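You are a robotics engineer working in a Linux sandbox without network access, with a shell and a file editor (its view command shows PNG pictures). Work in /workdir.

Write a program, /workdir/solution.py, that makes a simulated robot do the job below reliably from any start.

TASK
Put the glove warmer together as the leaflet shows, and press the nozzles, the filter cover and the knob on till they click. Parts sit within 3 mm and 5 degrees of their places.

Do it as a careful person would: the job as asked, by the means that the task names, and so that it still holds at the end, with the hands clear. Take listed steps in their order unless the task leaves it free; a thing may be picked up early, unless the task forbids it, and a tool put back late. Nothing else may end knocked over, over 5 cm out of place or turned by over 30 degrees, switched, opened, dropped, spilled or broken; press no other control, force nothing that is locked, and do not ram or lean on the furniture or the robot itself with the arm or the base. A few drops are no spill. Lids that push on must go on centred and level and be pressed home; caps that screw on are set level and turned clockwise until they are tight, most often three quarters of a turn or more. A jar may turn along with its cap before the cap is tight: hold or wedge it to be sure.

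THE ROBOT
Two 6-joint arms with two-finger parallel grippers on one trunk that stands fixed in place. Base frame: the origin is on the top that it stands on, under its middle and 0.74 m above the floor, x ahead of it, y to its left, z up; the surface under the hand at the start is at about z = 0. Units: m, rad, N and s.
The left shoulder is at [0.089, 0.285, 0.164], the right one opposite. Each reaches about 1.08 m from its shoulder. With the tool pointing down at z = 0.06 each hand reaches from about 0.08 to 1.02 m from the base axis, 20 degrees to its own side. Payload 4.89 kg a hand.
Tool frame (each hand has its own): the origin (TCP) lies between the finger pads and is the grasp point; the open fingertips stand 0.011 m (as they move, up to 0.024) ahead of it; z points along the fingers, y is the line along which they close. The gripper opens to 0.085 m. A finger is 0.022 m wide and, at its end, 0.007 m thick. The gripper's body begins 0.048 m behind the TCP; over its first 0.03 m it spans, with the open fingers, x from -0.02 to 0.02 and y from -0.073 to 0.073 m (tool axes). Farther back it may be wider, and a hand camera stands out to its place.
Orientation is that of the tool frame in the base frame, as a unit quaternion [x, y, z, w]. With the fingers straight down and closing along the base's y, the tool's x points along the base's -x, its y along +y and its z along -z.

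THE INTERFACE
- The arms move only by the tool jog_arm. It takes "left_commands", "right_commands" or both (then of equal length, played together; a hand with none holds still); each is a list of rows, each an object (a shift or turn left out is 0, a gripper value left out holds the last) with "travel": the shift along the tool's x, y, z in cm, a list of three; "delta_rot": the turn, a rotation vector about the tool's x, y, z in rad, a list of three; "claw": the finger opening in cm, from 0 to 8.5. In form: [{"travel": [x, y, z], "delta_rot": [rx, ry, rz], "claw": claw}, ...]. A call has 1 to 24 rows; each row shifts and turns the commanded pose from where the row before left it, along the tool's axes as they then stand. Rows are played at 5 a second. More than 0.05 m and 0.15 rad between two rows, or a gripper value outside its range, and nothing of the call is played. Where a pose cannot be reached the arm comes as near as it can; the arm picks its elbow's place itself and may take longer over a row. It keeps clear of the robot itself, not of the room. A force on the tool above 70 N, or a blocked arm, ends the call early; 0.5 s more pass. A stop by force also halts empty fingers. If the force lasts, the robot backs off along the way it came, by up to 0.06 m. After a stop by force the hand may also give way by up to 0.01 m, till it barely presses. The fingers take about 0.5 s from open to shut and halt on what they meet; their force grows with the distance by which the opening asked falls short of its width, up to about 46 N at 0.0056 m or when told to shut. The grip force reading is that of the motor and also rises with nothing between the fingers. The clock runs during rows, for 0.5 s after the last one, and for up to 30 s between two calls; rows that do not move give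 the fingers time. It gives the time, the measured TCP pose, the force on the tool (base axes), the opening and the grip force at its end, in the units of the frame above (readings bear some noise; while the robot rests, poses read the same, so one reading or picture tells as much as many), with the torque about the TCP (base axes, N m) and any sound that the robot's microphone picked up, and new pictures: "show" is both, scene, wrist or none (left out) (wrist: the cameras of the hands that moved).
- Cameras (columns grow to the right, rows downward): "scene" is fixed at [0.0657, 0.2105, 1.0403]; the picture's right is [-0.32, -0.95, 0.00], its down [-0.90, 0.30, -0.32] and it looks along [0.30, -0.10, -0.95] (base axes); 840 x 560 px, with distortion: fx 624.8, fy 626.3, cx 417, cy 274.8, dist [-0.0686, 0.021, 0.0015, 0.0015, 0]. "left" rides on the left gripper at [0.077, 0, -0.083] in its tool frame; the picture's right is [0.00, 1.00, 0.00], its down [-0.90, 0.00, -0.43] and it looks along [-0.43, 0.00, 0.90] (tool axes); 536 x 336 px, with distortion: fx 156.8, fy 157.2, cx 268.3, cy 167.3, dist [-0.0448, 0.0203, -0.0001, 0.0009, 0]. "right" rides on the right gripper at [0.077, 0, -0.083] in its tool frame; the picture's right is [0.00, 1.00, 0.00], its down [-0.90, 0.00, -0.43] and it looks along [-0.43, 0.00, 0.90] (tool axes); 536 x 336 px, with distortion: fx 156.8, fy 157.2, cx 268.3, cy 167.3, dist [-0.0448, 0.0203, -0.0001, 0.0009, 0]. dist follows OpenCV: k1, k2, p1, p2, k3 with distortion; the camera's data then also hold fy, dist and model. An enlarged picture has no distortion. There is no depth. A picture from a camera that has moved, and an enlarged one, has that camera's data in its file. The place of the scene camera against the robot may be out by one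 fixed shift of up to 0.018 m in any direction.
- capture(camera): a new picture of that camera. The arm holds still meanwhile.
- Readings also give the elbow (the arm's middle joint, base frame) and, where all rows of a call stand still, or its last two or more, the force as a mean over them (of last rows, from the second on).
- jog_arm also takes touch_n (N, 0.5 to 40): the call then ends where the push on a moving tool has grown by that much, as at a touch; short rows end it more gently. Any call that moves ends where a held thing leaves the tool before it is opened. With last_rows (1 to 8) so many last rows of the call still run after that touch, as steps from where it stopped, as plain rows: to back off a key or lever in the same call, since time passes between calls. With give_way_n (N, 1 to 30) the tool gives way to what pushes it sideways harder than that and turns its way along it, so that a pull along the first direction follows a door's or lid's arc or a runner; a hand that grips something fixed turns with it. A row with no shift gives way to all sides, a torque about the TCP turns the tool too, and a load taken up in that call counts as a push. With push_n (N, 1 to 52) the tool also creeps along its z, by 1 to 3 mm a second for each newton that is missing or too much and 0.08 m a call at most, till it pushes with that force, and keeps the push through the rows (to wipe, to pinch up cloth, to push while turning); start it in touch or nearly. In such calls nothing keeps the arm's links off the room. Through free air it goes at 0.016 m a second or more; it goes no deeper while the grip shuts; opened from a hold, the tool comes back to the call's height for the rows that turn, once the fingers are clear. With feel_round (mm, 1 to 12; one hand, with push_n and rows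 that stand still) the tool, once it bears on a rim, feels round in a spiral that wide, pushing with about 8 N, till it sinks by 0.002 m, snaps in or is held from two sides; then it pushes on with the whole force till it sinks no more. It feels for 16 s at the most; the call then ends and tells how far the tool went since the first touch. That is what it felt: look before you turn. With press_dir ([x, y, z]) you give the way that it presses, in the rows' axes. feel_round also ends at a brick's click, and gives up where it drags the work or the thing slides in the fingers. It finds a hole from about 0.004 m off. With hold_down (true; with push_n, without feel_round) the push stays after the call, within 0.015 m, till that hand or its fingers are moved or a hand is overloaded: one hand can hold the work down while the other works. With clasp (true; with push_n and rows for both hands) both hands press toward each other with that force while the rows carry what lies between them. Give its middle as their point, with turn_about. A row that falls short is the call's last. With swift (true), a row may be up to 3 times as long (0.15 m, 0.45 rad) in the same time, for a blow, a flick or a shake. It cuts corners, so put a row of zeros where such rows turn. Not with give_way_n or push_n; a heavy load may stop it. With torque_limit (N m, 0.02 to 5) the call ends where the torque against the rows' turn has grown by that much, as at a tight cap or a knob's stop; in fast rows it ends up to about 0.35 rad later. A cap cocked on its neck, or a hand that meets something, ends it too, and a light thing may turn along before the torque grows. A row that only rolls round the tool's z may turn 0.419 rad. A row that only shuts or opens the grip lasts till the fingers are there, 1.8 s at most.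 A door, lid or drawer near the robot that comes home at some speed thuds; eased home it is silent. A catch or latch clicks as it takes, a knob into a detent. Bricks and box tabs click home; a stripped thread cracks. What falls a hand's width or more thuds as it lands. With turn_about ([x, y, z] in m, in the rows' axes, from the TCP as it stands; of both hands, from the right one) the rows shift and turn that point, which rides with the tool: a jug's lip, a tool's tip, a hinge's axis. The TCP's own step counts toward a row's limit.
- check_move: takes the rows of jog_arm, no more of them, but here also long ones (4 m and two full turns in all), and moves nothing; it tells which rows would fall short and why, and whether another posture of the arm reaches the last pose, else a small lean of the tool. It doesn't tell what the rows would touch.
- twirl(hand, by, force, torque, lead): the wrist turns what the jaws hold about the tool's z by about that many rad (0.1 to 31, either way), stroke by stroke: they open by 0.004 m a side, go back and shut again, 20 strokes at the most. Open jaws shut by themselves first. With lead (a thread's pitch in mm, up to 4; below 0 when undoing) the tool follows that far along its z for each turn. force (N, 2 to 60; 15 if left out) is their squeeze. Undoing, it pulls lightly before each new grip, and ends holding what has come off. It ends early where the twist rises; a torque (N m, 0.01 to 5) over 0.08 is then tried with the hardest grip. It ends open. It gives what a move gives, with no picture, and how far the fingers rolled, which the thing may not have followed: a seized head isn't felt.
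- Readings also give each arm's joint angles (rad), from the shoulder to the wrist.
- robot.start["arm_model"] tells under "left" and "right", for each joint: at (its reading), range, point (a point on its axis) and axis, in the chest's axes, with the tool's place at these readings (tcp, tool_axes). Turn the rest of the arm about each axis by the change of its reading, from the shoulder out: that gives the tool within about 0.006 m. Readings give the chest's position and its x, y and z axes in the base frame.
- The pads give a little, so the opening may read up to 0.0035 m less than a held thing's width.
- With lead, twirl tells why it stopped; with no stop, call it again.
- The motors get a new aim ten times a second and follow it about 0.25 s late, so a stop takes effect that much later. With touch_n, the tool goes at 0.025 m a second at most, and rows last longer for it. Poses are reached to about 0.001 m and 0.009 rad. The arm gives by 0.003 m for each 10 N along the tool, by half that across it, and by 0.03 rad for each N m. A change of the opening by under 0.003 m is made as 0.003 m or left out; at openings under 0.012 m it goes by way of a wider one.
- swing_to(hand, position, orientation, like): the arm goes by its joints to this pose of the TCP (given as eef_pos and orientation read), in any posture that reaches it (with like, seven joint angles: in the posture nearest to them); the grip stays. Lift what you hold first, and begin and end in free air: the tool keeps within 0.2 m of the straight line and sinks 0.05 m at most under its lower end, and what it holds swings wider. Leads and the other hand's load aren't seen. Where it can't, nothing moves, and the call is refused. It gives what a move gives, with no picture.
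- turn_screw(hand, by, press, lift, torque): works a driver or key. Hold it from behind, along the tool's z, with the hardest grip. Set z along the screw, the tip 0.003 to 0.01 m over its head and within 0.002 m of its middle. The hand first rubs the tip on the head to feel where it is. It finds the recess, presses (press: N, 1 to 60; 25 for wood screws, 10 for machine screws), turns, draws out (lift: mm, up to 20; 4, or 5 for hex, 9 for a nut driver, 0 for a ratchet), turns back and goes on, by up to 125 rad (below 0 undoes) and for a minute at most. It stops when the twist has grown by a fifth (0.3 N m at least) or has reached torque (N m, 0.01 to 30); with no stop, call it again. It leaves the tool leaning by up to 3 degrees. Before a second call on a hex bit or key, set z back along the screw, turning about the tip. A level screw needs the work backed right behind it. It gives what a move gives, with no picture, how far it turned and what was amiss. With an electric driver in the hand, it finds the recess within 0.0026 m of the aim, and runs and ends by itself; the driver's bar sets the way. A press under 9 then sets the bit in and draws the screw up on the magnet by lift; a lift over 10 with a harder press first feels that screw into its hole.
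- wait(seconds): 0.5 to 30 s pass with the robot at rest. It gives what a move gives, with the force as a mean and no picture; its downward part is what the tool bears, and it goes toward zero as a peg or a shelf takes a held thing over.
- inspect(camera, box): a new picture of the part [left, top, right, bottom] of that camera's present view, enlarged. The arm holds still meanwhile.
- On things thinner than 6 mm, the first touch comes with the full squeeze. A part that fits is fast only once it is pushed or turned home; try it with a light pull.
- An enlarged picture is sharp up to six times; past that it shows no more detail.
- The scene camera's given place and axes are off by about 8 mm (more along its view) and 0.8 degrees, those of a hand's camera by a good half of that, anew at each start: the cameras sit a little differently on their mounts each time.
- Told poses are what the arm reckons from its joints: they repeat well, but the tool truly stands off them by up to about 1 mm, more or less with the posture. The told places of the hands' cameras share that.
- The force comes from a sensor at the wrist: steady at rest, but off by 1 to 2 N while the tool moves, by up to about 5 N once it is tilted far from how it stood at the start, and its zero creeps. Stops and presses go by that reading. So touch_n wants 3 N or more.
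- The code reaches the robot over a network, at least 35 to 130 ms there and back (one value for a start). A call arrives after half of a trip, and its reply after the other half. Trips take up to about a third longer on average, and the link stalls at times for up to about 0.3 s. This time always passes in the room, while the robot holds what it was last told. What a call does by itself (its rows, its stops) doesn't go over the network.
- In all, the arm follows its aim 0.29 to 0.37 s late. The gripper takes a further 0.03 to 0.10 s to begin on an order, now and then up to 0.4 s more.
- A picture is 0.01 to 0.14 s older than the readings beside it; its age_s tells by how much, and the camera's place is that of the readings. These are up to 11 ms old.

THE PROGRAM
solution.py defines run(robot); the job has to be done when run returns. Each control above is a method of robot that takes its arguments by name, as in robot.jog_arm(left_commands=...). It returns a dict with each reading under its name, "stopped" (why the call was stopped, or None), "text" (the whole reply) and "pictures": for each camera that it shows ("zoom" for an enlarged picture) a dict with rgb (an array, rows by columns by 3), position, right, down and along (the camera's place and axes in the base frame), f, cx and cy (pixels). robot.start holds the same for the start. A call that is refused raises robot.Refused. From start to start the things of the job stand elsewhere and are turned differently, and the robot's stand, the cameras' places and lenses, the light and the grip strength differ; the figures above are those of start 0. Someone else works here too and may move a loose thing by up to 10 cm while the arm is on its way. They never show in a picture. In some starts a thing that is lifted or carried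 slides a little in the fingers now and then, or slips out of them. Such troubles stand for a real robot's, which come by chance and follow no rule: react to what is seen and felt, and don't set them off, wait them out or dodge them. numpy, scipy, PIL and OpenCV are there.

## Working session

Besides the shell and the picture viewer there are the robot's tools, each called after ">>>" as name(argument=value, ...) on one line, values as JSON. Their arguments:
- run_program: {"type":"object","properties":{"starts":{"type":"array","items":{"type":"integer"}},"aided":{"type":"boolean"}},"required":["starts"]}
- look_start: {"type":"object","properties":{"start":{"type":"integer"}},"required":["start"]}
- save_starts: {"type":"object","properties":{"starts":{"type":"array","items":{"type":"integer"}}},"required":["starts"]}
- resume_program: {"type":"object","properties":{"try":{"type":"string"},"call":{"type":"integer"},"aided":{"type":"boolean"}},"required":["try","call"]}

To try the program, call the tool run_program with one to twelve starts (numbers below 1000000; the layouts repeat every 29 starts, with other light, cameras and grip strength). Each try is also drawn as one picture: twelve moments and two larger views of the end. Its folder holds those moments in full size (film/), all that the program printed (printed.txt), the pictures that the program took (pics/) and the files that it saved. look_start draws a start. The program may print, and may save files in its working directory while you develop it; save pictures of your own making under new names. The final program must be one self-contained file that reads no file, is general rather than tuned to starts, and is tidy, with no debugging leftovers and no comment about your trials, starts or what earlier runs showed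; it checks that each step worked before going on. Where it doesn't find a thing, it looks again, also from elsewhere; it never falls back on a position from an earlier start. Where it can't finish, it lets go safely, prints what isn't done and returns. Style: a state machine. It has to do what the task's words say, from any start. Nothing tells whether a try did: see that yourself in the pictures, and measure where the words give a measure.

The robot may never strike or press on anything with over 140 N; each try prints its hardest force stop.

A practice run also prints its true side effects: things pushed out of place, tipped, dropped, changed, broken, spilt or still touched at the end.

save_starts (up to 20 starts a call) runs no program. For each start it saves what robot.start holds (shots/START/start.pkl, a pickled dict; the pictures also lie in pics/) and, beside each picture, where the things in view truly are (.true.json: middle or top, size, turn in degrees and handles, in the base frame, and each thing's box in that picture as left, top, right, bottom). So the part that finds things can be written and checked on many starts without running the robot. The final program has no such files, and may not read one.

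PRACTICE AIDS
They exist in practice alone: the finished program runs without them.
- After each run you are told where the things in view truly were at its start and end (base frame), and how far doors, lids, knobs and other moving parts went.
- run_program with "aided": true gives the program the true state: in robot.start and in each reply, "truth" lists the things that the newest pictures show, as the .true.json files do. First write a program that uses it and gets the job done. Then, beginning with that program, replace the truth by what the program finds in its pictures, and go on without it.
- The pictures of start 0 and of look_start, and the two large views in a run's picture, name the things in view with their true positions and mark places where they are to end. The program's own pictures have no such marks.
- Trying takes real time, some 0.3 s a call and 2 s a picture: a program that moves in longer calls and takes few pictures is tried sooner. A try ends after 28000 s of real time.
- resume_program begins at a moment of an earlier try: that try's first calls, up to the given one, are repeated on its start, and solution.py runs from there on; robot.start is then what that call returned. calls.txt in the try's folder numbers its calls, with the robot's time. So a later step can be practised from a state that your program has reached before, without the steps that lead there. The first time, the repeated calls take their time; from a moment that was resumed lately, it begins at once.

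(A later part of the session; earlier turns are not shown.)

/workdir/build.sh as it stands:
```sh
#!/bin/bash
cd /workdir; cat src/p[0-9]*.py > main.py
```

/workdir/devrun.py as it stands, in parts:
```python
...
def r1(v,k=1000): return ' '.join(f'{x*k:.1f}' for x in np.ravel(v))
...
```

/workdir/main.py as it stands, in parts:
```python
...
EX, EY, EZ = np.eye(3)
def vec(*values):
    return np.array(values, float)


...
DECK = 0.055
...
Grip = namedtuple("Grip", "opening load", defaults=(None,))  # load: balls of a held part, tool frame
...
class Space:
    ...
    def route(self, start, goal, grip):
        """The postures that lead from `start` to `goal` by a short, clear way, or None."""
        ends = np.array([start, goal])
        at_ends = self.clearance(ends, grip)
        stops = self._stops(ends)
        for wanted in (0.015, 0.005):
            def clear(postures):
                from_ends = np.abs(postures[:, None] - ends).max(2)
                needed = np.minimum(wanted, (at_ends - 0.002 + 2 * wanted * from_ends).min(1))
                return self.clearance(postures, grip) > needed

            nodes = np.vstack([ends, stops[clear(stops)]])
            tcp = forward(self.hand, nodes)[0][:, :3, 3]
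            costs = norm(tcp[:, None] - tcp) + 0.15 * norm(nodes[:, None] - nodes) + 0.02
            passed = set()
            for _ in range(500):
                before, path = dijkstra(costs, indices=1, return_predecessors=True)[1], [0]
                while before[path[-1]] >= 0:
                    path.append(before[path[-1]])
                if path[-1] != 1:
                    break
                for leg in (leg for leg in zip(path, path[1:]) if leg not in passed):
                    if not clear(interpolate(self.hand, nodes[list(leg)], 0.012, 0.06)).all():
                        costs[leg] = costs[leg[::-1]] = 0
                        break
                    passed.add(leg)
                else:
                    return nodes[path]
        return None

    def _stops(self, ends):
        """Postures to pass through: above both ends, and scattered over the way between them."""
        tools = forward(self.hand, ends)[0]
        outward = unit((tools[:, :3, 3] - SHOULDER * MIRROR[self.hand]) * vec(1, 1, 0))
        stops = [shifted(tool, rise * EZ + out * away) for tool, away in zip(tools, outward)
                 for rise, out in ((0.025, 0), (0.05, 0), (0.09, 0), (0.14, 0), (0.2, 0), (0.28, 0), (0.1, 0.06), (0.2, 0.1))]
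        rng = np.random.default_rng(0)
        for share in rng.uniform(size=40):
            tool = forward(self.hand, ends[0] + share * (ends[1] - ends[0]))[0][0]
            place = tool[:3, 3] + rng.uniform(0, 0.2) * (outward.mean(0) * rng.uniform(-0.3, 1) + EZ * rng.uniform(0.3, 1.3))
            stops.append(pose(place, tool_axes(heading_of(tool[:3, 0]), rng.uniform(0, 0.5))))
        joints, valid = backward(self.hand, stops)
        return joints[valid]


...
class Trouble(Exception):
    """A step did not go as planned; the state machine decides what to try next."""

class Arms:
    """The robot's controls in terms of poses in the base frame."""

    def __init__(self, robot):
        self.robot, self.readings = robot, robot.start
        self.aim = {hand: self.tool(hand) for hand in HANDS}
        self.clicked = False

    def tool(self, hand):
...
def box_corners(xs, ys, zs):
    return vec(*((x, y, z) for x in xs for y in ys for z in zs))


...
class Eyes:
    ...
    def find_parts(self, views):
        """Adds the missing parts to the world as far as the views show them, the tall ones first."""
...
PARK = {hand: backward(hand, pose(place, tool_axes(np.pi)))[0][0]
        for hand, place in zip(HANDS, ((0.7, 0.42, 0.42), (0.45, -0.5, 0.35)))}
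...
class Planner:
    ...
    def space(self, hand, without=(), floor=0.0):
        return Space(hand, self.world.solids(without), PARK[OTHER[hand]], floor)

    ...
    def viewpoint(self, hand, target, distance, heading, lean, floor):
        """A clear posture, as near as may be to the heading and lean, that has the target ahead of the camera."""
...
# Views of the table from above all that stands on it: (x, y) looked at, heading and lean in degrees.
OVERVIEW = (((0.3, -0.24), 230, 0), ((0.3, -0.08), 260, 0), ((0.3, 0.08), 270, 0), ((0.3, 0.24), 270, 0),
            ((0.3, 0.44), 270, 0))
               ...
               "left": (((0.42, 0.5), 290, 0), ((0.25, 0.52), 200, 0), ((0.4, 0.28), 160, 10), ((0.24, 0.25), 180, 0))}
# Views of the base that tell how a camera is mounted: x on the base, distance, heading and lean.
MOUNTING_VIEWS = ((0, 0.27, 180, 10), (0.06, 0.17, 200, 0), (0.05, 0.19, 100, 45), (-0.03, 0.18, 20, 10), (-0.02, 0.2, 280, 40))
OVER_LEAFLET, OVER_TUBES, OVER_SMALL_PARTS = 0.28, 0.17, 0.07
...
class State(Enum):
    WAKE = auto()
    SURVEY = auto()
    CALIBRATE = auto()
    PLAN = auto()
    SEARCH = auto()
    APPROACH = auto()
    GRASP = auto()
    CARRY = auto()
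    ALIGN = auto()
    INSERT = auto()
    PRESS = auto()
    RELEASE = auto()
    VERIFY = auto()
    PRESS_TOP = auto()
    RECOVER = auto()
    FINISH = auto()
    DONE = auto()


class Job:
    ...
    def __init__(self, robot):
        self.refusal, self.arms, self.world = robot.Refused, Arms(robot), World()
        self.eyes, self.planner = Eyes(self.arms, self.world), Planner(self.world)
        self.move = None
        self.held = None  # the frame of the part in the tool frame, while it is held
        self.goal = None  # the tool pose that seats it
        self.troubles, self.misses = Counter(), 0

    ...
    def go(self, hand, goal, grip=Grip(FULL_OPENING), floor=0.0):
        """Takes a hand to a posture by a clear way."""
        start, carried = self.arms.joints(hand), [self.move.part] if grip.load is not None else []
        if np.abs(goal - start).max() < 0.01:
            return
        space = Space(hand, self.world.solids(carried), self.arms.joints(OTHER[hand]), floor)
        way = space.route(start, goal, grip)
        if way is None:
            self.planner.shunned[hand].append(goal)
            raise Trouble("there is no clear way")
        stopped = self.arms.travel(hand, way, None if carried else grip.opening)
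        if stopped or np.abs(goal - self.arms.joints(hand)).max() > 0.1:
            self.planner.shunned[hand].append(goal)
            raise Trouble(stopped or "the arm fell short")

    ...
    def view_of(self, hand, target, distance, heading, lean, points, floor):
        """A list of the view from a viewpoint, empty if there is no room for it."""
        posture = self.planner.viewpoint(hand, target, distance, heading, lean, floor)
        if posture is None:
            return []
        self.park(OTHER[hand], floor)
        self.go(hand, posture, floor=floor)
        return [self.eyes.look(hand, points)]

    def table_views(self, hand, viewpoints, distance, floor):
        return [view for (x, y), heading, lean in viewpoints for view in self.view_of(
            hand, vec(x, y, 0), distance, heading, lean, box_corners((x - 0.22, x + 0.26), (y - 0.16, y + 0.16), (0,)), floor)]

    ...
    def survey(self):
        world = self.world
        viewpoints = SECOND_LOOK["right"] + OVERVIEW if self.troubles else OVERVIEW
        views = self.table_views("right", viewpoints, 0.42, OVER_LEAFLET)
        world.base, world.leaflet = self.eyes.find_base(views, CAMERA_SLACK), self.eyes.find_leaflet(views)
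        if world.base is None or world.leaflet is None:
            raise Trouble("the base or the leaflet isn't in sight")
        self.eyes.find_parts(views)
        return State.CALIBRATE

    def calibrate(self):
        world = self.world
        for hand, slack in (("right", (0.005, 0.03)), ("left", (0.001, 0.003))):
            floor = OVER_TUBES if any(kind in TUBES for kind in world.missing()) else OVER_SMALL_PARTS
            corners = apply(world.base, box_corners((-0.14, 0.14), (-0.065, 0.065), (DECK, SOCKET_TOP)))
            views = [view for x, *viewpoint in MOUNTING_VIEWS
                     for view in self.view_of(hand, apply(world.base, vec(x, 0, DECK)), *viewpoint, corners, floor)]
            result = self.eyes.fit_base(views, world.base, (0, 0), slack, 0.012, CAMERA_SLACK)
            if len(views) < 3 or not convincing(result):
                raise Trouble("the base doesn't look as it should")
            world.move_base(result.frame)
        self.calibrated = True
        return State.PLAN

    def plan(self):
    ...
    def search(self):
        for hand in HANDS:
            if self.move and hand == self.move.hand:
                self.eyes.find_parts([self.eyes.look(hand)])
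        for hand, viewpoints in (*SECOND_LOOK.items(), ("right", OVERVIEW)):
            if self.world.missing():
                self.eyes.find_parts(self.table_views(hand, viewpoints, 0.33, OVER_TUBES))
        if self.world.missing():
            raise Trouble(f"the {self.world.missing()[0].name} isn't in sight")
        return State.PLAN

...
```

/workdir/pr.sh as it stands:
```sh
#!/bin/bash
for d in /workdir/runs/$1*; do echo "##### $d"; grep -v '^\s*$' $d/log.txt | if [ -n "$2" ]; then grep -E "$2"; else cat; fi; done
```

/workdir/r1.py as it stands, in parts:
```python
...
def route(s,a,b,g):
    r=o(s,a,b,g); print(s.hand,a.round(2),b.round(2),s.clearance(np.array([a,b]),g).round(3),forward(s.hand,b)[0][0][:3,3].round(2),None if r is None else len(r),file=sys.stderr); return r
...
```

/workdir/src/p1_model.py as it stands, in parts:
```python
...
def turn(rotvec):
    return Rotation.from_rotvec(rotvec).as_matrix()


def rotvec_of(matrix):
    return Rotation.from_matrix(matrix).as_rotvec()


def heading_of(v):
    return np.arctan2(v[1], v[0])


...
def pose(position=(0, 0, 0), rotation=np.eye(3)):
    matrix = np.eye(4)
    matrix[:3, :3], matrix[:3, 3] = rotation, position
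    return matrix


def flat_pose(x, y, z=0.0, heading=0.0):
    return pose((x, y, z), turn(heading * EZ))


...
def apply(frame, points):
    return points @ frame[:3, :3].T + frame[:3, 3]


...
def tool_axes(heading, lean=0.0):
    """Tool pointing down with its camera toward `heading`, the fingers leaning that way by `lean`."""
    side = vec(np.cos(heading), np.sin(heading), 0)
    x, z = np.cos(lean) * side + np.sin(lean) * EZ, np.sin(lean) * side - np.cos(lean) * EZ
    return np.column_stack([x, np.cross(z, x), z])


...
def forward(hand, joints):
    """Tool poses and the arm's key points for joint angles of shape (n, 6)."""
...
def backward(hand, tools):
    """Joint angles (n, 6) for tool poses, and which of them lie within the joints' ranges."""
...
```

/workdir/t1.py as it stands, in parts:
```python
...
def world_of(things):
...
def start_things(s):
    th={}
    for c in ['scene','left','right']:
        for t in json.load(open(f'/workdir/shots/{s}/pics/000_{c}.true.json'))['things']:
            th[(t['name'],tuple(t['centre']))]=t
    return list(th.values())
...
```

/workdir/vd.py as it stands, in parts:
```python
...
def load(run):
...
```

```bash
cd /workdir; cat > ed.py <<'E'
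def sub(path,a,b,cnt=1):
    path=path if '/' in path or '.' in path else __import__('glob').glob(f'/workdir/src/{path}_*.py')[0]
    s=open(path).read(); assert a in s,(path,a); open(path,'w').write(s.replace(a,b,cnt))
def between(path,a,b,new):
    path=path if '/' in path or '.' in path else __import__('glob').glob(f'/workdir/src/{path}_*.py')[0]
    s=open(path).read(); i=s.index(a); j=s.index(b,i+1) if b else len(s); open(path,'w').write(s[:i]+new+s[j:])
E
python - <<'E'
from ed import *
sub('p2','''        stops = self._stops(ends)
        for wanted in (0.015, 0.005):''','''        for wanted, count in ((0.015, 40), (0.012, 160), (0.005, 240)):''')
sub('p2','''            nodes = np.vstack''','''            stops = self._stops(ends, count)
            nodes = np.vstack''')
sub('p2','def _stops(self, ends):','def _stops(self, ends, count):')
between('p2','        rng = np.random.default_rng(0)','        joints, valid = backward(self.hand, stops)','''        rng = np.random.default_rng(count)
        for shares in rng.uniform(size=(count, 2, 1)):
            tool, turned = forward(self.hand, ends[0] + shares * (ends[1] - ends[0]))[0]
            place = tool[:3, 3] + rng.uniform(0, 0.25) * (rng.uniform(-0.5, 0.5, 3) + EZ)
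            stops.append(pose(place, tool_axes(heading_of(turned[:3, 0]), rng.uniform(-0.1, 0.5))))
''')
sub('p3','''class Arms:''','''class NoWay(Trouble):
    """The arm hasn't moved, for want of a clear way."""


class Arms:''')
sub('p7','raise Trouble("there is no clear way")','raise NoWay("there is no clear way")')
sub('p7','''        self.go(hand, posture, floor=floor)
''','''        try:
            self.go(hand, posture, floor=floor)
        except NoWay:
            return []
''')
between('p7','OVERVIEW = (','# Views of the base','''OVERVIEW = {"right": (((0.3, -0.24), 230, 0), ((0.3, -0.08), 260, 0), ((0.3, 0.08), 270, 0), ((0.3, 0.26), 240, 20)),
            "left": (((0.3, 0.46), 180, 30), ((0.34, 0.48), 270, 10))}
SECOND_LOOK = {"right": (((0.42, -0.3), 300, 0), ((0.2, -0.2), 160, 0), ((0.4, -0.05), 200, 10), ((0.3, 0.1), 160, 10)),
               "left": (((0.42, 0.5), 290, 0), ((0.25, 0.52), 200, 0), ((0.4, 0.28), 160, 10), ((0.24, 0.25), 180, 0))}
''')
sub('p7','''        viewpoints = SECOND_LOOK["right"] + OVERVIEW if self.troubles else OVERVIEW
        views = self.table_views("right", viewpoints, 0.42, OVER_LEAFLET)
''','''        viewpoints = OVERVIEW["right"] + (SECOND_LOOK["right"] if self.troubles else ())
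        views = self.overview = self.table_views("right", viewpoints, 0.42, OVER_LEAFLET)
''')
sub('p7','''        self.calibrated = True
        return State.PLAN
''','''        return State.TAKE_STOCK

    def take_stock(self):
        views = self.overview + self.table_views("left", OVERVIEW["left"], 0.38, OVER_TUBES)
        self.world.parts, self.world.cups = [], []
        self.eyes.find_parts(views)
        return State.PLAN
''')
sub('p7','    PLAN = auto()','    TAKE_STOCK = auto()\n    PLAN = auto()')
sub('p7','''        self.move = None
''','''        self.overview, self.move = [], None
''')
sub('p7','(*SECOND_LOOK.items(), ("right", OVERVIEW))','(*SECOND_LOOK.items(), *OVERVIEW.items())')
sub('p7','box_corners((x - 0.22, x + 0.26), (y - 0.16, y + 0.16), (0,))','box_corners((x - 0.22, x + 0.26), (y - 0.16, y + 0.2), (0,))')
E
./build.sh; cat > t6.py <<'E'
from t1 import *
# viewpoints and routes of the opening phase over the layouts
for s in (0,4,5,8,17,19,27):
    w=world_of(start_things(s)); w.leaflet=w.leaflet if w.leaflet is not None else flat_pose(.5,.25,0,-np.pi/2); P=Planner(w); out=''; t=time.time()
    for hand in ('right','left'):
        q=PARK[hand]
        V=[(vec(*xy,0),.42 if hand=='right' else .38,h,l,.28 if hand=='right' else .17) for xy,h,l in OVERVIEW[hand]]+[(apply(w.base,vec(x,0,DECK)),d,h,l,.07) for x,d,h,l in MOUNTING_VIEWS]
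        for v in V:
            g=P.viewpoint(hand,*v)
            if g is None: out+=' none'; continue
            r=P.space(hand,floor=min(v[-1],.07)).route(q,g,Grip(.085)); T=forward(hand,g)[0][0]
            out+=f' {np.degrees(heading_of(T[:3,0]))%360:.0f}/{np.degrees(np.arcsin(T[2,0])):.0f}'+('!' if r is None else '')
            if r is not None: q=g
        out+=' |'
    print(s,out,round(time.time()-t,1))
E
python t6.py
```

```text
0  230/-0 260/-0 270/-0 180/10 180/10 200/-0 100/30 30/10 250/20 | 180/30 240/10 180/10 200/-0 100/30 20/10 280/20 | 2.8
4  230/-0 260/-0 270/-0 180/10 180/10 200/-0 100/30 50/10 220/30 | 180/30 270/-10 180/10 200/0 100/30 20/10 250/20 | 3.0
5  230/-0 260/-0 270/-0 180/10 180/10 200/-0 100/30 50/10 230/30 | 180/30 270/-20 180/10 200/0 100/30 20/10 260/20 | 3.2
8  230/-0 260/-0 270/-0 180/10 180/10 200/-0 100/30 70/10 230/30 | 180/30 270/-10 180/10 200/0 100/30 20/10 250/30 | 2.4
17  230/-0 260/-0 270/-0 180/10 180/10 200/-0 100/30 30/10 250/20 | 180/30 270/-10 180/10 200/-0 100/30 20/10 280/20 | 2.7
19  230/-0 260/-0 270/-0 180/10 180/10 200/-0 100/30 40/10 230/30 | 180/30 270/-20 180/10 200/0 100/30 20/10 270/20 | 3.0
27  230/-0 260/-0 270/-0 180/10 180/10 200/-0 100/30 50/10 240/30 | 180/30 280/-20 180/10 200/0 100/30 20/10 260/20 | 3.2
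```

```bash
cd /workdir; python - <<'E'
from ed import *
between('p7','    def take_stock','    def plan','''    def take_stock(self):
        views = self.overview + self.table_views("left", OVERVIEW["left"][:1], 0.38, OVER_TUBES)
        self.world.parts, self.world.cups = [], []
        self.eyes.find_parts(views)
        return State.PLAN

''')
E
./build.sh
```

```text
(no output)
```

>>> run_program(starts=[4,17], aided=true)

```text
start 4: the program ran to its end; ended at 210 s after 124 calls; force stops 0; side effects: gd knob is still touched; picture: runs/016_start4/film.png
truly, at the start (base frame, m): warmer base middle [0.261, 0.149, 0.04], turned -79.0 degrees; short tube middle [0.215, 0.386, 0.056], turned -94.0 degrees; long tube middle [0.413, 0.371, 0.083], turned -94.0 degrees; long tube middle [0.347, 0.376, 0.083], turned -94.0 degrees; short tube middle [0.281, 0.381, 0.056], turned -94.0 degrees; air filter middle [0.232, 0.515, 0.014], turned -91.0 degrees; drip tray middle [0.419, -0.068, 0.01], turned -92.0 degrees; nozzle middle [0.111, -0.095, 0.024], turned -122.0 degrees; nozzle middle [0.191, -0.056, 0.03], turned -62.0 degrees; nozzle middle [0.312, -0.141, 0.03], turned -90.0 degrees; nozzle middle [0.291, -0.072, 0.024], turned -77.0 degrees; filter cover middle [0.37, 0.519, 0.01], turned -68.0 degrees; timer knob middle [0.484, -0.132, 0.01], turned -111.0 degrees; leaflet middle [0.569, 0.142, 0.133], turned -89.0 degrees; tube holder middle [0.314, 0.379, 0.011], turned -94.0 degrees; leaflet middle [0.851, 0.15, 0.133], turned 90.0 degrees
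truly, at the end (base frame, m): warmer base middle [0.261, 0.149, 0.04], turned -79.0 degrees; short tube middle [0.215, 0.386, 0.056], turned -94.0 degrees; long tube middle [0.413, 0.371, 0.083], turned -94.0 degrees; long tube middle [0.347, 0.376, 0.083], turned -94.0 degrees; short tube middle [0.281, 0.381, 0.056], turned -94.0 degrees; drip tray middle [0.419, -0.068, 0.01], turned -92.0 degrees; nozzle middle [0.111, -0.095, 0.024], turned -122.0 degrees; nozzle middle [0.191, -0.056, 0.03], turned -62.0 degrees; nozzle middle [0.312, -0.141, 0.03], turned -90.0 degrees; nozzle middle [0.291, -0.072, 0.024], turned -77.0 degrees; filter cover middle [0.208, 0.241, 0.079], turned -137.0 degrees; timer knob middle [0.262, 0.056, 0.11], turned -81.0 degrees; leaflet middle [0.569, 0.142, 0.133], turned -89.0 degrees; tube holder middle [0.314, 0.379, 0.011], turned -94.0 degrees
align: the base isn't where it was
not done: ['timer knob', 'drip tray', 'long tube', 'long tube', 'short tube', 'short tube', 'orange nozzle', 'orange nozzle', 'teal nozzle', 'teal nozzle']

start 17: the program ran to its end; ended at 59 s after 31 calls; force stops 0; side effects: none; picture: runs/016_start17/film.png
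truly, at the start (base frame, m): warmer base middle [0.323, 0.16, 0.04], turned -97.0 degrees; short tube middle [0.23, 0.392, 0.056], turned -89.0 degrees; long tube middle [0.428, 0.396, 0.083], turned -89.0 degrees; long tube middle [0.362, 0.395, 0.083], turned -89.0 degrees; short tube middle [0.296, 0.394, 0.056], turned -89.0 degrees; air filter middle [0.264, 0.518, 0.014], turned -58.0 degrees; drip tray middle [0.472, -0.076, 0.01], turned -61.0 degrees; nozzle middle [0.138, -0.134, 0.024], turned -65.0 degrees; nozzle middle [0.107, -0.038, 0.03], turned -102.0 degrees; nozzle middle [0.319, -0.13, 0.03], turned -64.0 degrees; nozzle middle [0.343, -0.061, 0.024], turned -97.0 degrees; filter cover middle [0.383, 0.519, 0.01], turned -83.0 degrees; timer knob middle [0.408, -0.183, 0.01], turned -74.0 degrees
truly, at the end (base frame, m): warmer base middle [0.24, 0.187, 0.04], turned -96.0 degrees; short tube middle [0.23, 0.392, 0.056], turned -89.0 degrees; long tube middle [0.428, 0.396, 0.083], turned -89.0 degrees; long tube middle [0.362, 0.395, 0.083], turned -89.0 degrees; short tube middle [0.296, 0.394, 0.056], turned -89.0 degrees; air filter middle [0.264, 0.518, 0.014], turned -58.0 degrees; drip tray middle [0.472, -0.076, 0.01], turned -61.0 degrees; nozzle middle [0.138, -0.134, 0.024], turned -65.0 degrees; nozzle middle [0.107, -0.038, 0.03], turned -102.0 degrees; nozzle middle [0.319, -0.13, 0.03], turned -64.0 degrees; nozzle middle [0.343, -0.061, 0.024], turned -97.0 degrees; filter cover middle [0.383, 0.519, 0.01], turned -83.0 degrees; timer knob middle [0.408, -0.183, 0.01], turned -74.0 degrees; tube holder middle [0.329, 0.394, 0.011], turned -89.0 degrees; leaflet middle [0.603, 0.25, 0.133], turned -96.0 degrees
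calibrate: the base doesn't look as it should
not done: ['air filter', 'filter cover', 'timer knob', 'drip tray', 'long tube', 'long tube', 'short tube', 'short tube', 'orange nozzle', 'orange nozzle', 'teal nozzle', 'teal nozzle']
```

```bash
cd /workdir; ./pr.sh 016_start4 | grep -v '#1[0-9] ' | cut -c1-190; ./pr.sh 016_start17 | grep -v '#1[0-9] ' | cut -c1-190
```

```text
##### /workdir/runs/016_start4
wake [1-2] t=3.8 cpu 0.0 
survey [3-15] t=20.7 cpu 4.9 
    #32 base(5) sup 0.93 sight 1.00 moved 0.3 0.2 yaw -79.29 | err -0.4 0.0 yaw -79.0 cam -3.0 -0.7 2.1 0.2 0.1 0.1
    #50 base(5) sup 0.92 sight 1.00 moved 0.4 -0.8 yaw -79.14 | err 0.0 -0.8 yaw -79.0 cam -2.6 1.0 -4.7 0.1 0.5 -0.1
calibrate [16-50] t=92.8 cpu 3.0 
    #53 long tube sup 0.89 sight 1.00 moved -4.2 -1.3 0.0 tilt 0.0 | err -1.2 -0.3 0.0 tilt 0
    #53 long tube sup 0.87 sight 1.00 moved -2.0 -0.7 0.0 tilt 0.0 | err -1.0 -0.7 0.0 tilt 0
    #53 short tube sup 0.80 sight 1.00 moved 1.9 1.6 0.0 tilt 0.0 | err -1.1 -0.4 -0.5 tilt 0
    #53 short tube sup 0.82 sight 1.00 moved -0.4 1.2 0.0 tilt 0.0 | err -1.4 0.2 -0.5 tilt 0
    #53 orange nozzle sup 0.94 sight 1.00 moved -3.8 -1.1 0.0 tilt 0.0 | err -2.8 -1.1 0.0 tilt 0
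    #53 orange nozzle sup 0.87 sight 1.00 moved 1.3 -1.9 0.0 tilt 0.0 | err -2.7 -0.9 0.0 tilt 0
    #53 teal nozzle sup 1.00 sight 1.00 moved -3.6 0.4 0.0 tilt 0.0 | err -2.6 -0.6 0.0 tilt 0
    #53 teal nozzle sup 0.94 sight 1.00 moved 1.0 -0.8 0.0 tilt 0.0 | err -2.0 -0.8 0.0 tilt 0
    #53 air filter sup 0.91 sight 1.00 moved -1.6 2.1 0.0 tilt 0.0 | err -1.6 -0.9 0.0 tilt 0
    #53 drip tray sup 0.47 sight 1.00 moved -2.2 -0.6 0.0 tilt 0.0 | err -5.2 -0.6 0.0 tilt 0
    #53 filter cover sup 0.75 sight 1.00 moved 0.1 -1.8 0.0 tilt 0.0 | err -1.9 -0.8 0.0 tilt 0
    #53 timer knob sup 0.86 sight 1.00 moved -2.5 -0.2 0.0 tilt 0.0 | err -2.5 -0.2 0.0 tilt 0
take_stock [51-53] t=97.4 cpu 2.1 
plan [54-53] t=97.4 cpu 0.5 == air filter left cost 1.6 lean 30 pick 160 put 51 at [0.23  0.514 0.   ] 
    #56 air filter sup 1.00 sight 1.00 moved 1.4 -0.1 0.0 tilt 0.0 | err -0.2 -1.0 0.0 tilt 0
grasp [57-63] t=116.2 cpu 0.0 gap 0.0456
    #67 base(1) sup 0.84 sight 0.48 moved 0.3 -0.2 yaw -79.12 | err 0.3 -0.9 yaw -79.0
    #69 air filter sup 0.94 sight 0.75 moved -1.0 0.5 -0.4 tilt 0.2 | err 0.0 -1.5 0.2 tilt 0
insert [70-75] t=133.2 cpu 0.0 off -0.0 1.5 -0.4 rot -0.2 0.1 -0.4 F [0.5 0.2 1.3] -> RELEASE
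    #79 air filter sup 1.00 sight 1.00 moved 0.0 1.3 0.0 tilt 0.0 | err -0.3 -1.6 -0.0 tilt 0
plan [80-79] t=136.9 cpu 0.6 == filter cover left cost 1.8 lean 10 pick 130 put 61 at [0.368 0.518 0.   ] 
    #82 filter cover sup 0.98 sight 1.00 moved 1.5 -0.3 0.0 tilt 0.0 | err -0.4 -1.2 0.0 tilt 0
grasp [83-89] t=155.7 cpu 0.0 gap 0.0556
    #93 base(1) sup 0.93 sight 0.49 moved 0.0 -0.0 yaw -79.14 | err 0.3 -1.0 yaw -79.0
    #95 filter cover sup 1.00 sight 0.91 moved -0.9 0.4 -0.2 tilt 0.3 | err -0.3 -1.7 -0.2 tilt 1
insert [96-101] t=172.5 cpu 0.0 off 0.0 0.4 1.4 rot -0.0 -0.0 0.0 F [ 0.1  0.1 -0.2] -> PRESS
   >> 104 175.8 None snap
    peak [-4.3, 0.1, 14.2] at -0.4 -0.1 -1.3 end -0.4 -0.1 -1.3 4 True
press [102-105] t=177.3 cpu 0.0 off -0.4 0.3 0.1 rot -0.0 -0.0 -0.1 F [ 0.4  0.1 -0.1] -> RELEASE
    #109 filter cover sup 1.00 sight 1.00 moved -0.4 0.4 0.0 tilt 0.0 | err -0.7 -1.5 -0.0 tilt 0
plan [110-109] t=181.0 cpu 1.2 == timer knob right cost 1.4 lean 0 pick -160 put -129 at [ 0.482 -0.132  0.   ] 
    #113 timer knob sup 0.90 sight 1.00 moved 1.5 0.2 0.0 tilt 0.0 | err -0.9 0.1 0.0 tilt 0
grasp [114-120] t=204.8 cpu 0.0 gap 0.0319
    #124 base(1) sup 0.00 sight 0.01 moved 0.0 0.0 yaw -79.14 | err 0.3 -1.0 yaw -79.0
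align: the base isn't where it was
recover [125-124] t=209.5 cpu 0.0 
not done: ['timer knob', 'drip tray', 'long tube', 'long tube', 'short tube', 'short tube', 'orange nozzle', 'orange nozzle', 'teal nozzle', 'teal nozzle']
finish [125-124] t=209.5 cpu 0.0 
##### /workdir/runs/016_start17
wake [1-3] t=8.6 cpu 0.0 
survey [4-15] t=24.3 cpu 4.7 
    #31 base(5) sup 0.26 sight 1.00 moved -11.8 14.5 yaw -97.35 | err 69.5 -12.3 yaw -96.0 cam 11.7 -16.1 -4.1 0.2 -0.2 0.5
calibrate: the base doesn't look as it should
recover [32-31] t=58.8 cpu 0.0 
not done: ['air filter', 'filter cover', 'timer knob', 'drip tray', 'long tube', 'long tube', 'short tube', 'short tube', 'orange nozzle', 'orange nozzle', 'teal nozzle', 'teal nozzle']
finish [32-31] t=58.8 cpu 0.0 
```

```bash
cd /workdir; cat > mv.py <<'E'
import pickle,sys,glob,numpy as np
# prints how things moved by themselves, according to the truth in an aided run
log=pickle.load(open(glob.glob(f'runs/{sys.argv[1]}*/log.pkl')[0],'rb')); name=sys.argv[2]; t=0
for i,(n,kw,r) in enumerate(log):
    t=r.get('time',t)
    if 'left_eef_pos' in r: L,R=r['left_eef_pos'],r['right_eef_pos']
    if r.get('pictures'):
        for x in r.get('truth') or []:
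            if x['name']==name: print(i,t,x['centre'],x['yaw'],np.round(L,2),np.round(R,2))
E
python mv.py 016_start17 'warmer base'
```

```text
0 0.0 [0.323, 0.16, 0.04] -97.0 [0.48 0.77 0.31] [ 0.54 -0.13  0.35]
6 12.2 [0.323, 0.16, 0.04] -97.0 [0.7  0.42 0.42] [ 0.35 -0.18  0.34]
9 15.8 [0.323, 0.16, 0.04] -97.0 [0.7  0.42 0.42] [ 0.31 -0.    0.34]
12 19.2 [0.323, 0.16, 0.04] -97.0 [0.7  0.42 0.42] [0.3  0.16 0.34]
15 24.3 [0.323, 0.16, 0.04] -97.0 [0.7  0.42 0.42] [0.43 0.26 0.32]
18 32.3 [0.323, 0.16, 0.04] -97.0 [0.7  0.42 0.42] [0.43 0.16 0.23]
21 35.3 [0.24, 0.187, 0.04] -96.0 [0.7  0.42 0.42] [0.39 0.13 0.14]
24 40.6 [0.24, 0.187, 0.04] -96.0 [0.7  0.42 0.42] [ 0.34 -0.01  0.11]
28 51.6 [0.24, 0.187, 0.04] -96.0 [0.7  0.42 0.42] [0.24 0.14 0.14]
31 58.8 [0.24, 0.187, 0.04] -96.0 [0.7  0.42 0.42] [0.38 0.28 0.14]
```

```bash
cd /workdir; cat > tr2.py <<'E'
from devrun import *
import glob
log=pickle.load(open(glob.glob(f'runs/{sys.argv[1]}*/log.pkl')[0],'rb')); h=sys.argv[2]; a,b=int(sys.argv[3]),int(sys.argv[4])
T=lambda r:pose(r[h+'_eef_pos'],Rotation.from_quat(r[h+'_orientation']).as_matrix())
prev=None; cmd=None
for i,(n,kw,r) in enumerate(log[:b+1]):
    if h+'_eef_pos' not in r: continue
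    t=T(r)
    if cmd is None: cmd=t
    c0=cmd
    for row in kw.get(h+'_commands',[]): cmd=cmd@pose(np.array(row['travel'])/100,turn(row['delta_rot']))
    if i>=a: print(i,n[:4],len(kw.get(h+'_commands',[])),kw.get('touch_n',''),'cmd',r1((cmd-c0)[:3,3]),'| got',r1((t-prev)[:3,3]),'| meas-cmd',r1((t-cmd)[:3,3]),'rot',r1(rotvec_of(t[:3,:3]@cmd[:3,:3].T),57.3),'F',r[h+'_force'],r[h+'_finger_gap'],'S' if r['stopped'] else '')
    if r['stopped'] or n=='swing_to': cmd=t
    prev=t
E
python tr2.py 016_start4 left 54 106
```

```text
54 jog_ 10  cmd -280.2 52.5 -120.9 | got -280.7 52.1 -120.6 | meas-cmd -0.7 -0.3 0.9 rot 0.2 -0.0 0.2 F [0.1, -0.2, -0.2] 0.0645 
55 wait 0  cmd 0.0 0.0 0.0 | got 0.1 0.0 0.0 | meas-cmd -0.6 -0.3 0.9 rot 0.2 -0.0 0.2 F [0.1, 0.1, -0.2] 0.0645 
57 jog_ 2  cmd 1.4 -0.1 -0.0 | got 1.2 -0.2 -0.2 | meas-cmd -0.8 -0.3 0.7 rot 0.2 -0.0 0.2 F [0.2, -0.1, 0.0] 0.0645 
58 jog_ 13 7 cmd 0.0 0.0 -58.2 | got -0.1 -0.1 -58.0 | meas-cmd -0.9 -0.4 0.9 rot 0.2 -0.0 0.2 F [-0.6, -0.3, 0.2] 0.0645 
59 jog_ 3  cmd 0.9 0.4 -0.9 | got 0.9 0.4 -1.2 | meas-cmd -0.9 -0.5 0.7 rot 0.3 -0.1 0.3 F [-0.4, -0.4, -0.2] 0.0645 
60 jog_ 3  cmd -0.0 0.0 0.3 | got 0.0 0.0 0.0 | meas-cmd -0.8 -0.5 0.4 rot -0.1 0.1 -0.0 F [-0.3, 0.1, -0.5] 0.0645 
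61 jog_ 3  cmd -0.0 0.0 0.3 | got 0.1 0.0 1.1 | meas-cmd -0.7 -0.6 1.3 rot 0.1 0.1 0.1 F [-0.1, -0.3, -0.3] 0.0645 
62 jog_ 2  cmd 0.0 0.0 0.0 | got -0.1 0.4 0.1 | meas-cmd -0.8 -0.2 1.4 rot 0.1 0.1 0.1 F [-0.3, 0.0, 0.0] 0.0456 
63 jog_ 6  cmd -0.2 0.1 57.4 | got -1.1 0.3 57.2 | meas-cmd -1.7 0.0 1.2 rot 0.2 0.1 0.3 F [-0.1, 0.0, -1.3] 0.0456 
64 jog_ 16  cmd -62.9 -313.6 39.1 | got -62.2 -314.0 39.3 | meas-cmd -1.0 -0.4 1.4 rot -0.1 -0.1 0.0 F [0.2, 1.5, -0.4] 0.0456 
65 wait 0  cmd 0.0 0.0 0.0 | got 0.1 0.0 -0.1 | meas-cmd -0.9 -0.4 1.3 rot -0.1 -0.1 0.0 F [0.3, 1.3, -0.5] 0.0456 
66 wait 0  cmd 0.0 0.0 0.0 | got 0.0 0.0 0.0 | meas-cmd -0.9 -0.4 1.3 rot -0.1 -0.1 0.0 F [0.3, 1.6, -0.3] 0.0456 
68 wait 0  cmd 0.0 0.0 0.0 | got 0.0 0.0 0.0 | meas-cmd -0.9 -0.4 1.3 rot -0.1 -0.1 0.0 F [0.2, 1.3, -0.2] 0.0456 
70 jog_ 2  cmd 30.6 37.8 -13.9 | got 30.7 38.5 -14.4 | meas-cmd -0.8 0.3 0.8 rot -0.1 0.1 0.1 F [-0.1, 0.7, -0.4] 0.0456 
71 jog_ 4  cmd 0.0 -0.0 -11.0 | got 0.3 -0.4 -10.5 | meas-cmd -0.5 -0.1 1.3 rot -0.1 0.1 0.1 F [0.3, 1.1, 0.5] 0.0456 
72 jog_ 3  cmd 0.6 -0.6 -0.3 | got 0.4 -0.9 0.1 | meas-cmd -0.8 -0.3 1.8 rot -0.3 0.1 0.1 F [0.3, 0.7, 0.0] 0.0456 
73 jog_ 3  cmd 0.2 0.3 -0.4 | got 0.0 -0.2 -1.2 | meas-cmd -1.0 -0.8 1.0 rot -0.1 0.3 0.2 F [0.4, 0.7, 0.0] 0.0456 
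74 jog_ 3  cmd 0.2 0.5 0.8 | got 0.7 0.3 1.0 | meas-cmd -0.5 -0.9 1.2 rot -0.1 -0.1 0.3 F [-0.2, 0.9, -0.6] 0.0456 
75 jog_ 11 4 cmd -0.5 0.2 -20.2 | got -0.5 1.7 -16.6 | meas-cmd -0.5 0.6 4.8 rot -0.3 -0.0 -0.1 F [0.5, 0.2, 1.3] 0.0456 S
76 jog_ 2  cmd 0.0 0.0 0.0 | got 0.0 -0.1 -0.1 | meas-cmd 0.0 -0.1 -0.1 rot 0.5 0.1 -0.0 F [0.3, 1.1, 0.5] 0.0565 
77 jog_ 3  cmd 0.0 -1.5 25.5 | got -0.3 -1.9 25.9 | meas-cmd -0.3 -0.5 0.3 rot 0.2 0.2 0.1 F [-0.1, 1.3, -0.9] 0.0565 
78 wait 0  cmd 0.0 0.0 0.0 | got 0.0 -0.1 0.0 | meas-cmd -0.3 -0.6 0.3 rot 0.2 0.2 0.1 F [0.2, 1.2, -0.6] 0.0565 
80 jog_ 15  cmd 164.2 280.6 -25.2 | got 163.2 281.9 -23.7 | meas-cmd -1.3 0.7 1.7 rot 0.3 0.1 0.1 F [0.0, 0.0, -0.1] 0.0743 
81 wait 0  cmd 0.0 0.0 0.0 | got 0.0 -0.2 0.0 | meas-cmd -1.3 0.5 1.7 rot 0.3 0.1 0.1 F [0.1, -0.1, 0.0] 0.0743 
83 jog_ 2  cmd 1.5 -0.3 0.0 | got 1.4 -1.0 0.0 | meas-cmd -1.4 -0.2 1.7 rot 0.3 0.1 0.1 F [0.1, 0.1, -0.2] 0.0743 
84 jog_ 15 7 cmd 0.0 0.0 -69.9 | got 0.6 0.3 -69.6 | meas-cmd -0.8 0.1 2.1 rot 0.3 0.1 0.1 F [0.0, 0.2, -0.1] 0.0743 
85 jog_ 3  cmd 0.8 -0.2 -2.1 | got 1.4 -0.4 -2.0 | meas-cmd -0.2 -0.1 2.2 rot 0.2 0.0 0.3 F [-0.1, 0.0, -0.2] 0.0743 
86 jog_ 3  cmd -0.6 0.3 -0.1 | got -0.5 1.0 -0.1 | meas-cmd -0.1 0.6 2.1 rot 0.1 -0.1 0.4 F [0.0, 0.3, -0.1] 0.0743 
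87 jog_ 3  cmd -0.1 -0.7 0.0 | got -0.7 -1.4 0.1 | meas-cmd -0.7 -0.0 2.2 rot 0.5 0.0 0.1 F [-0.1, 0.1, -0.5] 0.0743 
88 jog_ 2  cmd 0.0 0.0 0.0 | got 0.0 0.0 0.1 | meas-cmd -0.7 -0.0 2.3 rot 0.5 0.0 0.1 F [0.0, -0.2, -0.7] 0.0556 
89 jog_ 7  cmd 0.6 1.2 69.9 | got 0.9 1.0 69.9 | meas-cmd -0.3 -0.3 2.3 rot 0.4 0.2 0.2 F [0.0, -0.1, -1.0] 0.0556 
90 jog_ 15  cmd -180.1 -306.8 45.6 | got -179.8 -307.0 43.8 | meas-cmd -0.1 -0.4 0.6 rot 0.1 0.2 0.2 F [0.6, 0.2, -0.5] 0.0556 
91 wait 0  cmd 0.0 0.0 0.0 | got 0.2 0.0 0.0 | meas-cmd 0.1 -0.4 0.6 rot 0.2 0.2 0.2 F [0.8, -0.1, -0.9] 0.0556 
92 wait 0  cmd 0.0 0.0 0.0 | got 0.0 0.0 0.0 | meas-cmd 0.1 -0.4 0.6 rot 0.2 0.2 0.2 F [0.7, 0.4, -0.3] 0.0556 
94 wait 0  cmd 0.0 0.0 0.0 | got 0.0 0.0 0.0 | meas-cmd 0.1 -0.4 0.6 rot 0.2 0.2 0.2 F [0.6, 0.1, -0.7] 0.0556 
96 jog_ 2  cmd 16.1 29.5 -15.1 | got 16.5 29.1 -15.1 | meas-cmd 0.5 -0.8 0.6 rot 0.4 0.0 0.1 F [-0.1, -0.3, -0.4] 0.0556 
97 jog_ 4  cmd 0.0 -0.1 -11.0 | got 0.1 -0.3 -10.5 | meas-cmd 0.6 -1.0 1.1 rot 0.4 0.0 0.1 F [-0.1, 0.0, 0.0] 0.0556 
98 jog_ 3  cmd -0.7 -0.1 -1.2 | got -1.3 0.4 -1.4 | meas-cmd 0.0 -0.5 0.9 rot 0.4 0.0 0.1 F [0.0, -0.3, -0.1] 0.0556 
99 jog_ 3  cmd 0.6 -0.5 0.2 | got 1.4 -0.7 -0.1 | meas-cmd 0.9 -0.7 0.5 rot 0.4 0.0 0.1 F [0.5, -0.4, -0.3] 0.0556 
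100 jog_ 3  cmd -0.8 0.2 0.3 | got -1.2 -0.2 0.1 | meas-cmd 0.5 -1.1 0.3 rot 0.3 -0.0 0.0 F [0.4, 0.0, -0.3] 0.0556 
101 jog_ 11 4 cmd 0.4 0.3 -21.8 | got 0.4 0.8 -16.4 | meas-cmd 0.5 -0.6 5.7 rot 0.3 -0.0 0.1 F [0.1, 0.1, -0.2] 0.0556 S
102 jog_ 2  cmd 0.0 0.0 -2.0 | got 0.1 -0.1 -0.2 | meas-cmd 0.1 -0.1 1.8 rot 0.2 -0.0 -0.1 F [-0.9, 0.5, 4.6] 0.0556 
103 jog_ 2  cmd -0.1 0.1 -2.0 | got 0.1 -0.1 -0.2 | meas-cmd 0.3 -0.3 3.6 rot 0.2 -0.0 -0.1 F [-2.4, 1.5, 10.8] 0.0556 
104 jog_ 2  cmd -0.3 0.2 -2.0 | got -0.6 0.1 -0.9 | meas-cmd -0.0 -0.4 4.7 rot 0.0 0.0 -0.2 F [-4.3, 0.1, 14.2] 0.0556 
105 jog_ 4  cmd -0.0 -0.4 4.7 | got 0.0 0.0 0.0 | meas-cmd 0.0 0.0 0.0 rot -0.0 0.0 0.0 F [0.6, 0.1, -0.9] 0.0556 
106 jog_ 2  cmd 0.0 0.0 0.0 | got 0.0 0.0 -0.1 | meas-cmd 0.0 0.0 -0.1 rot -0.0 0.0 0.0 F [0.5, 0.5, -0.5] 0.0659 
```

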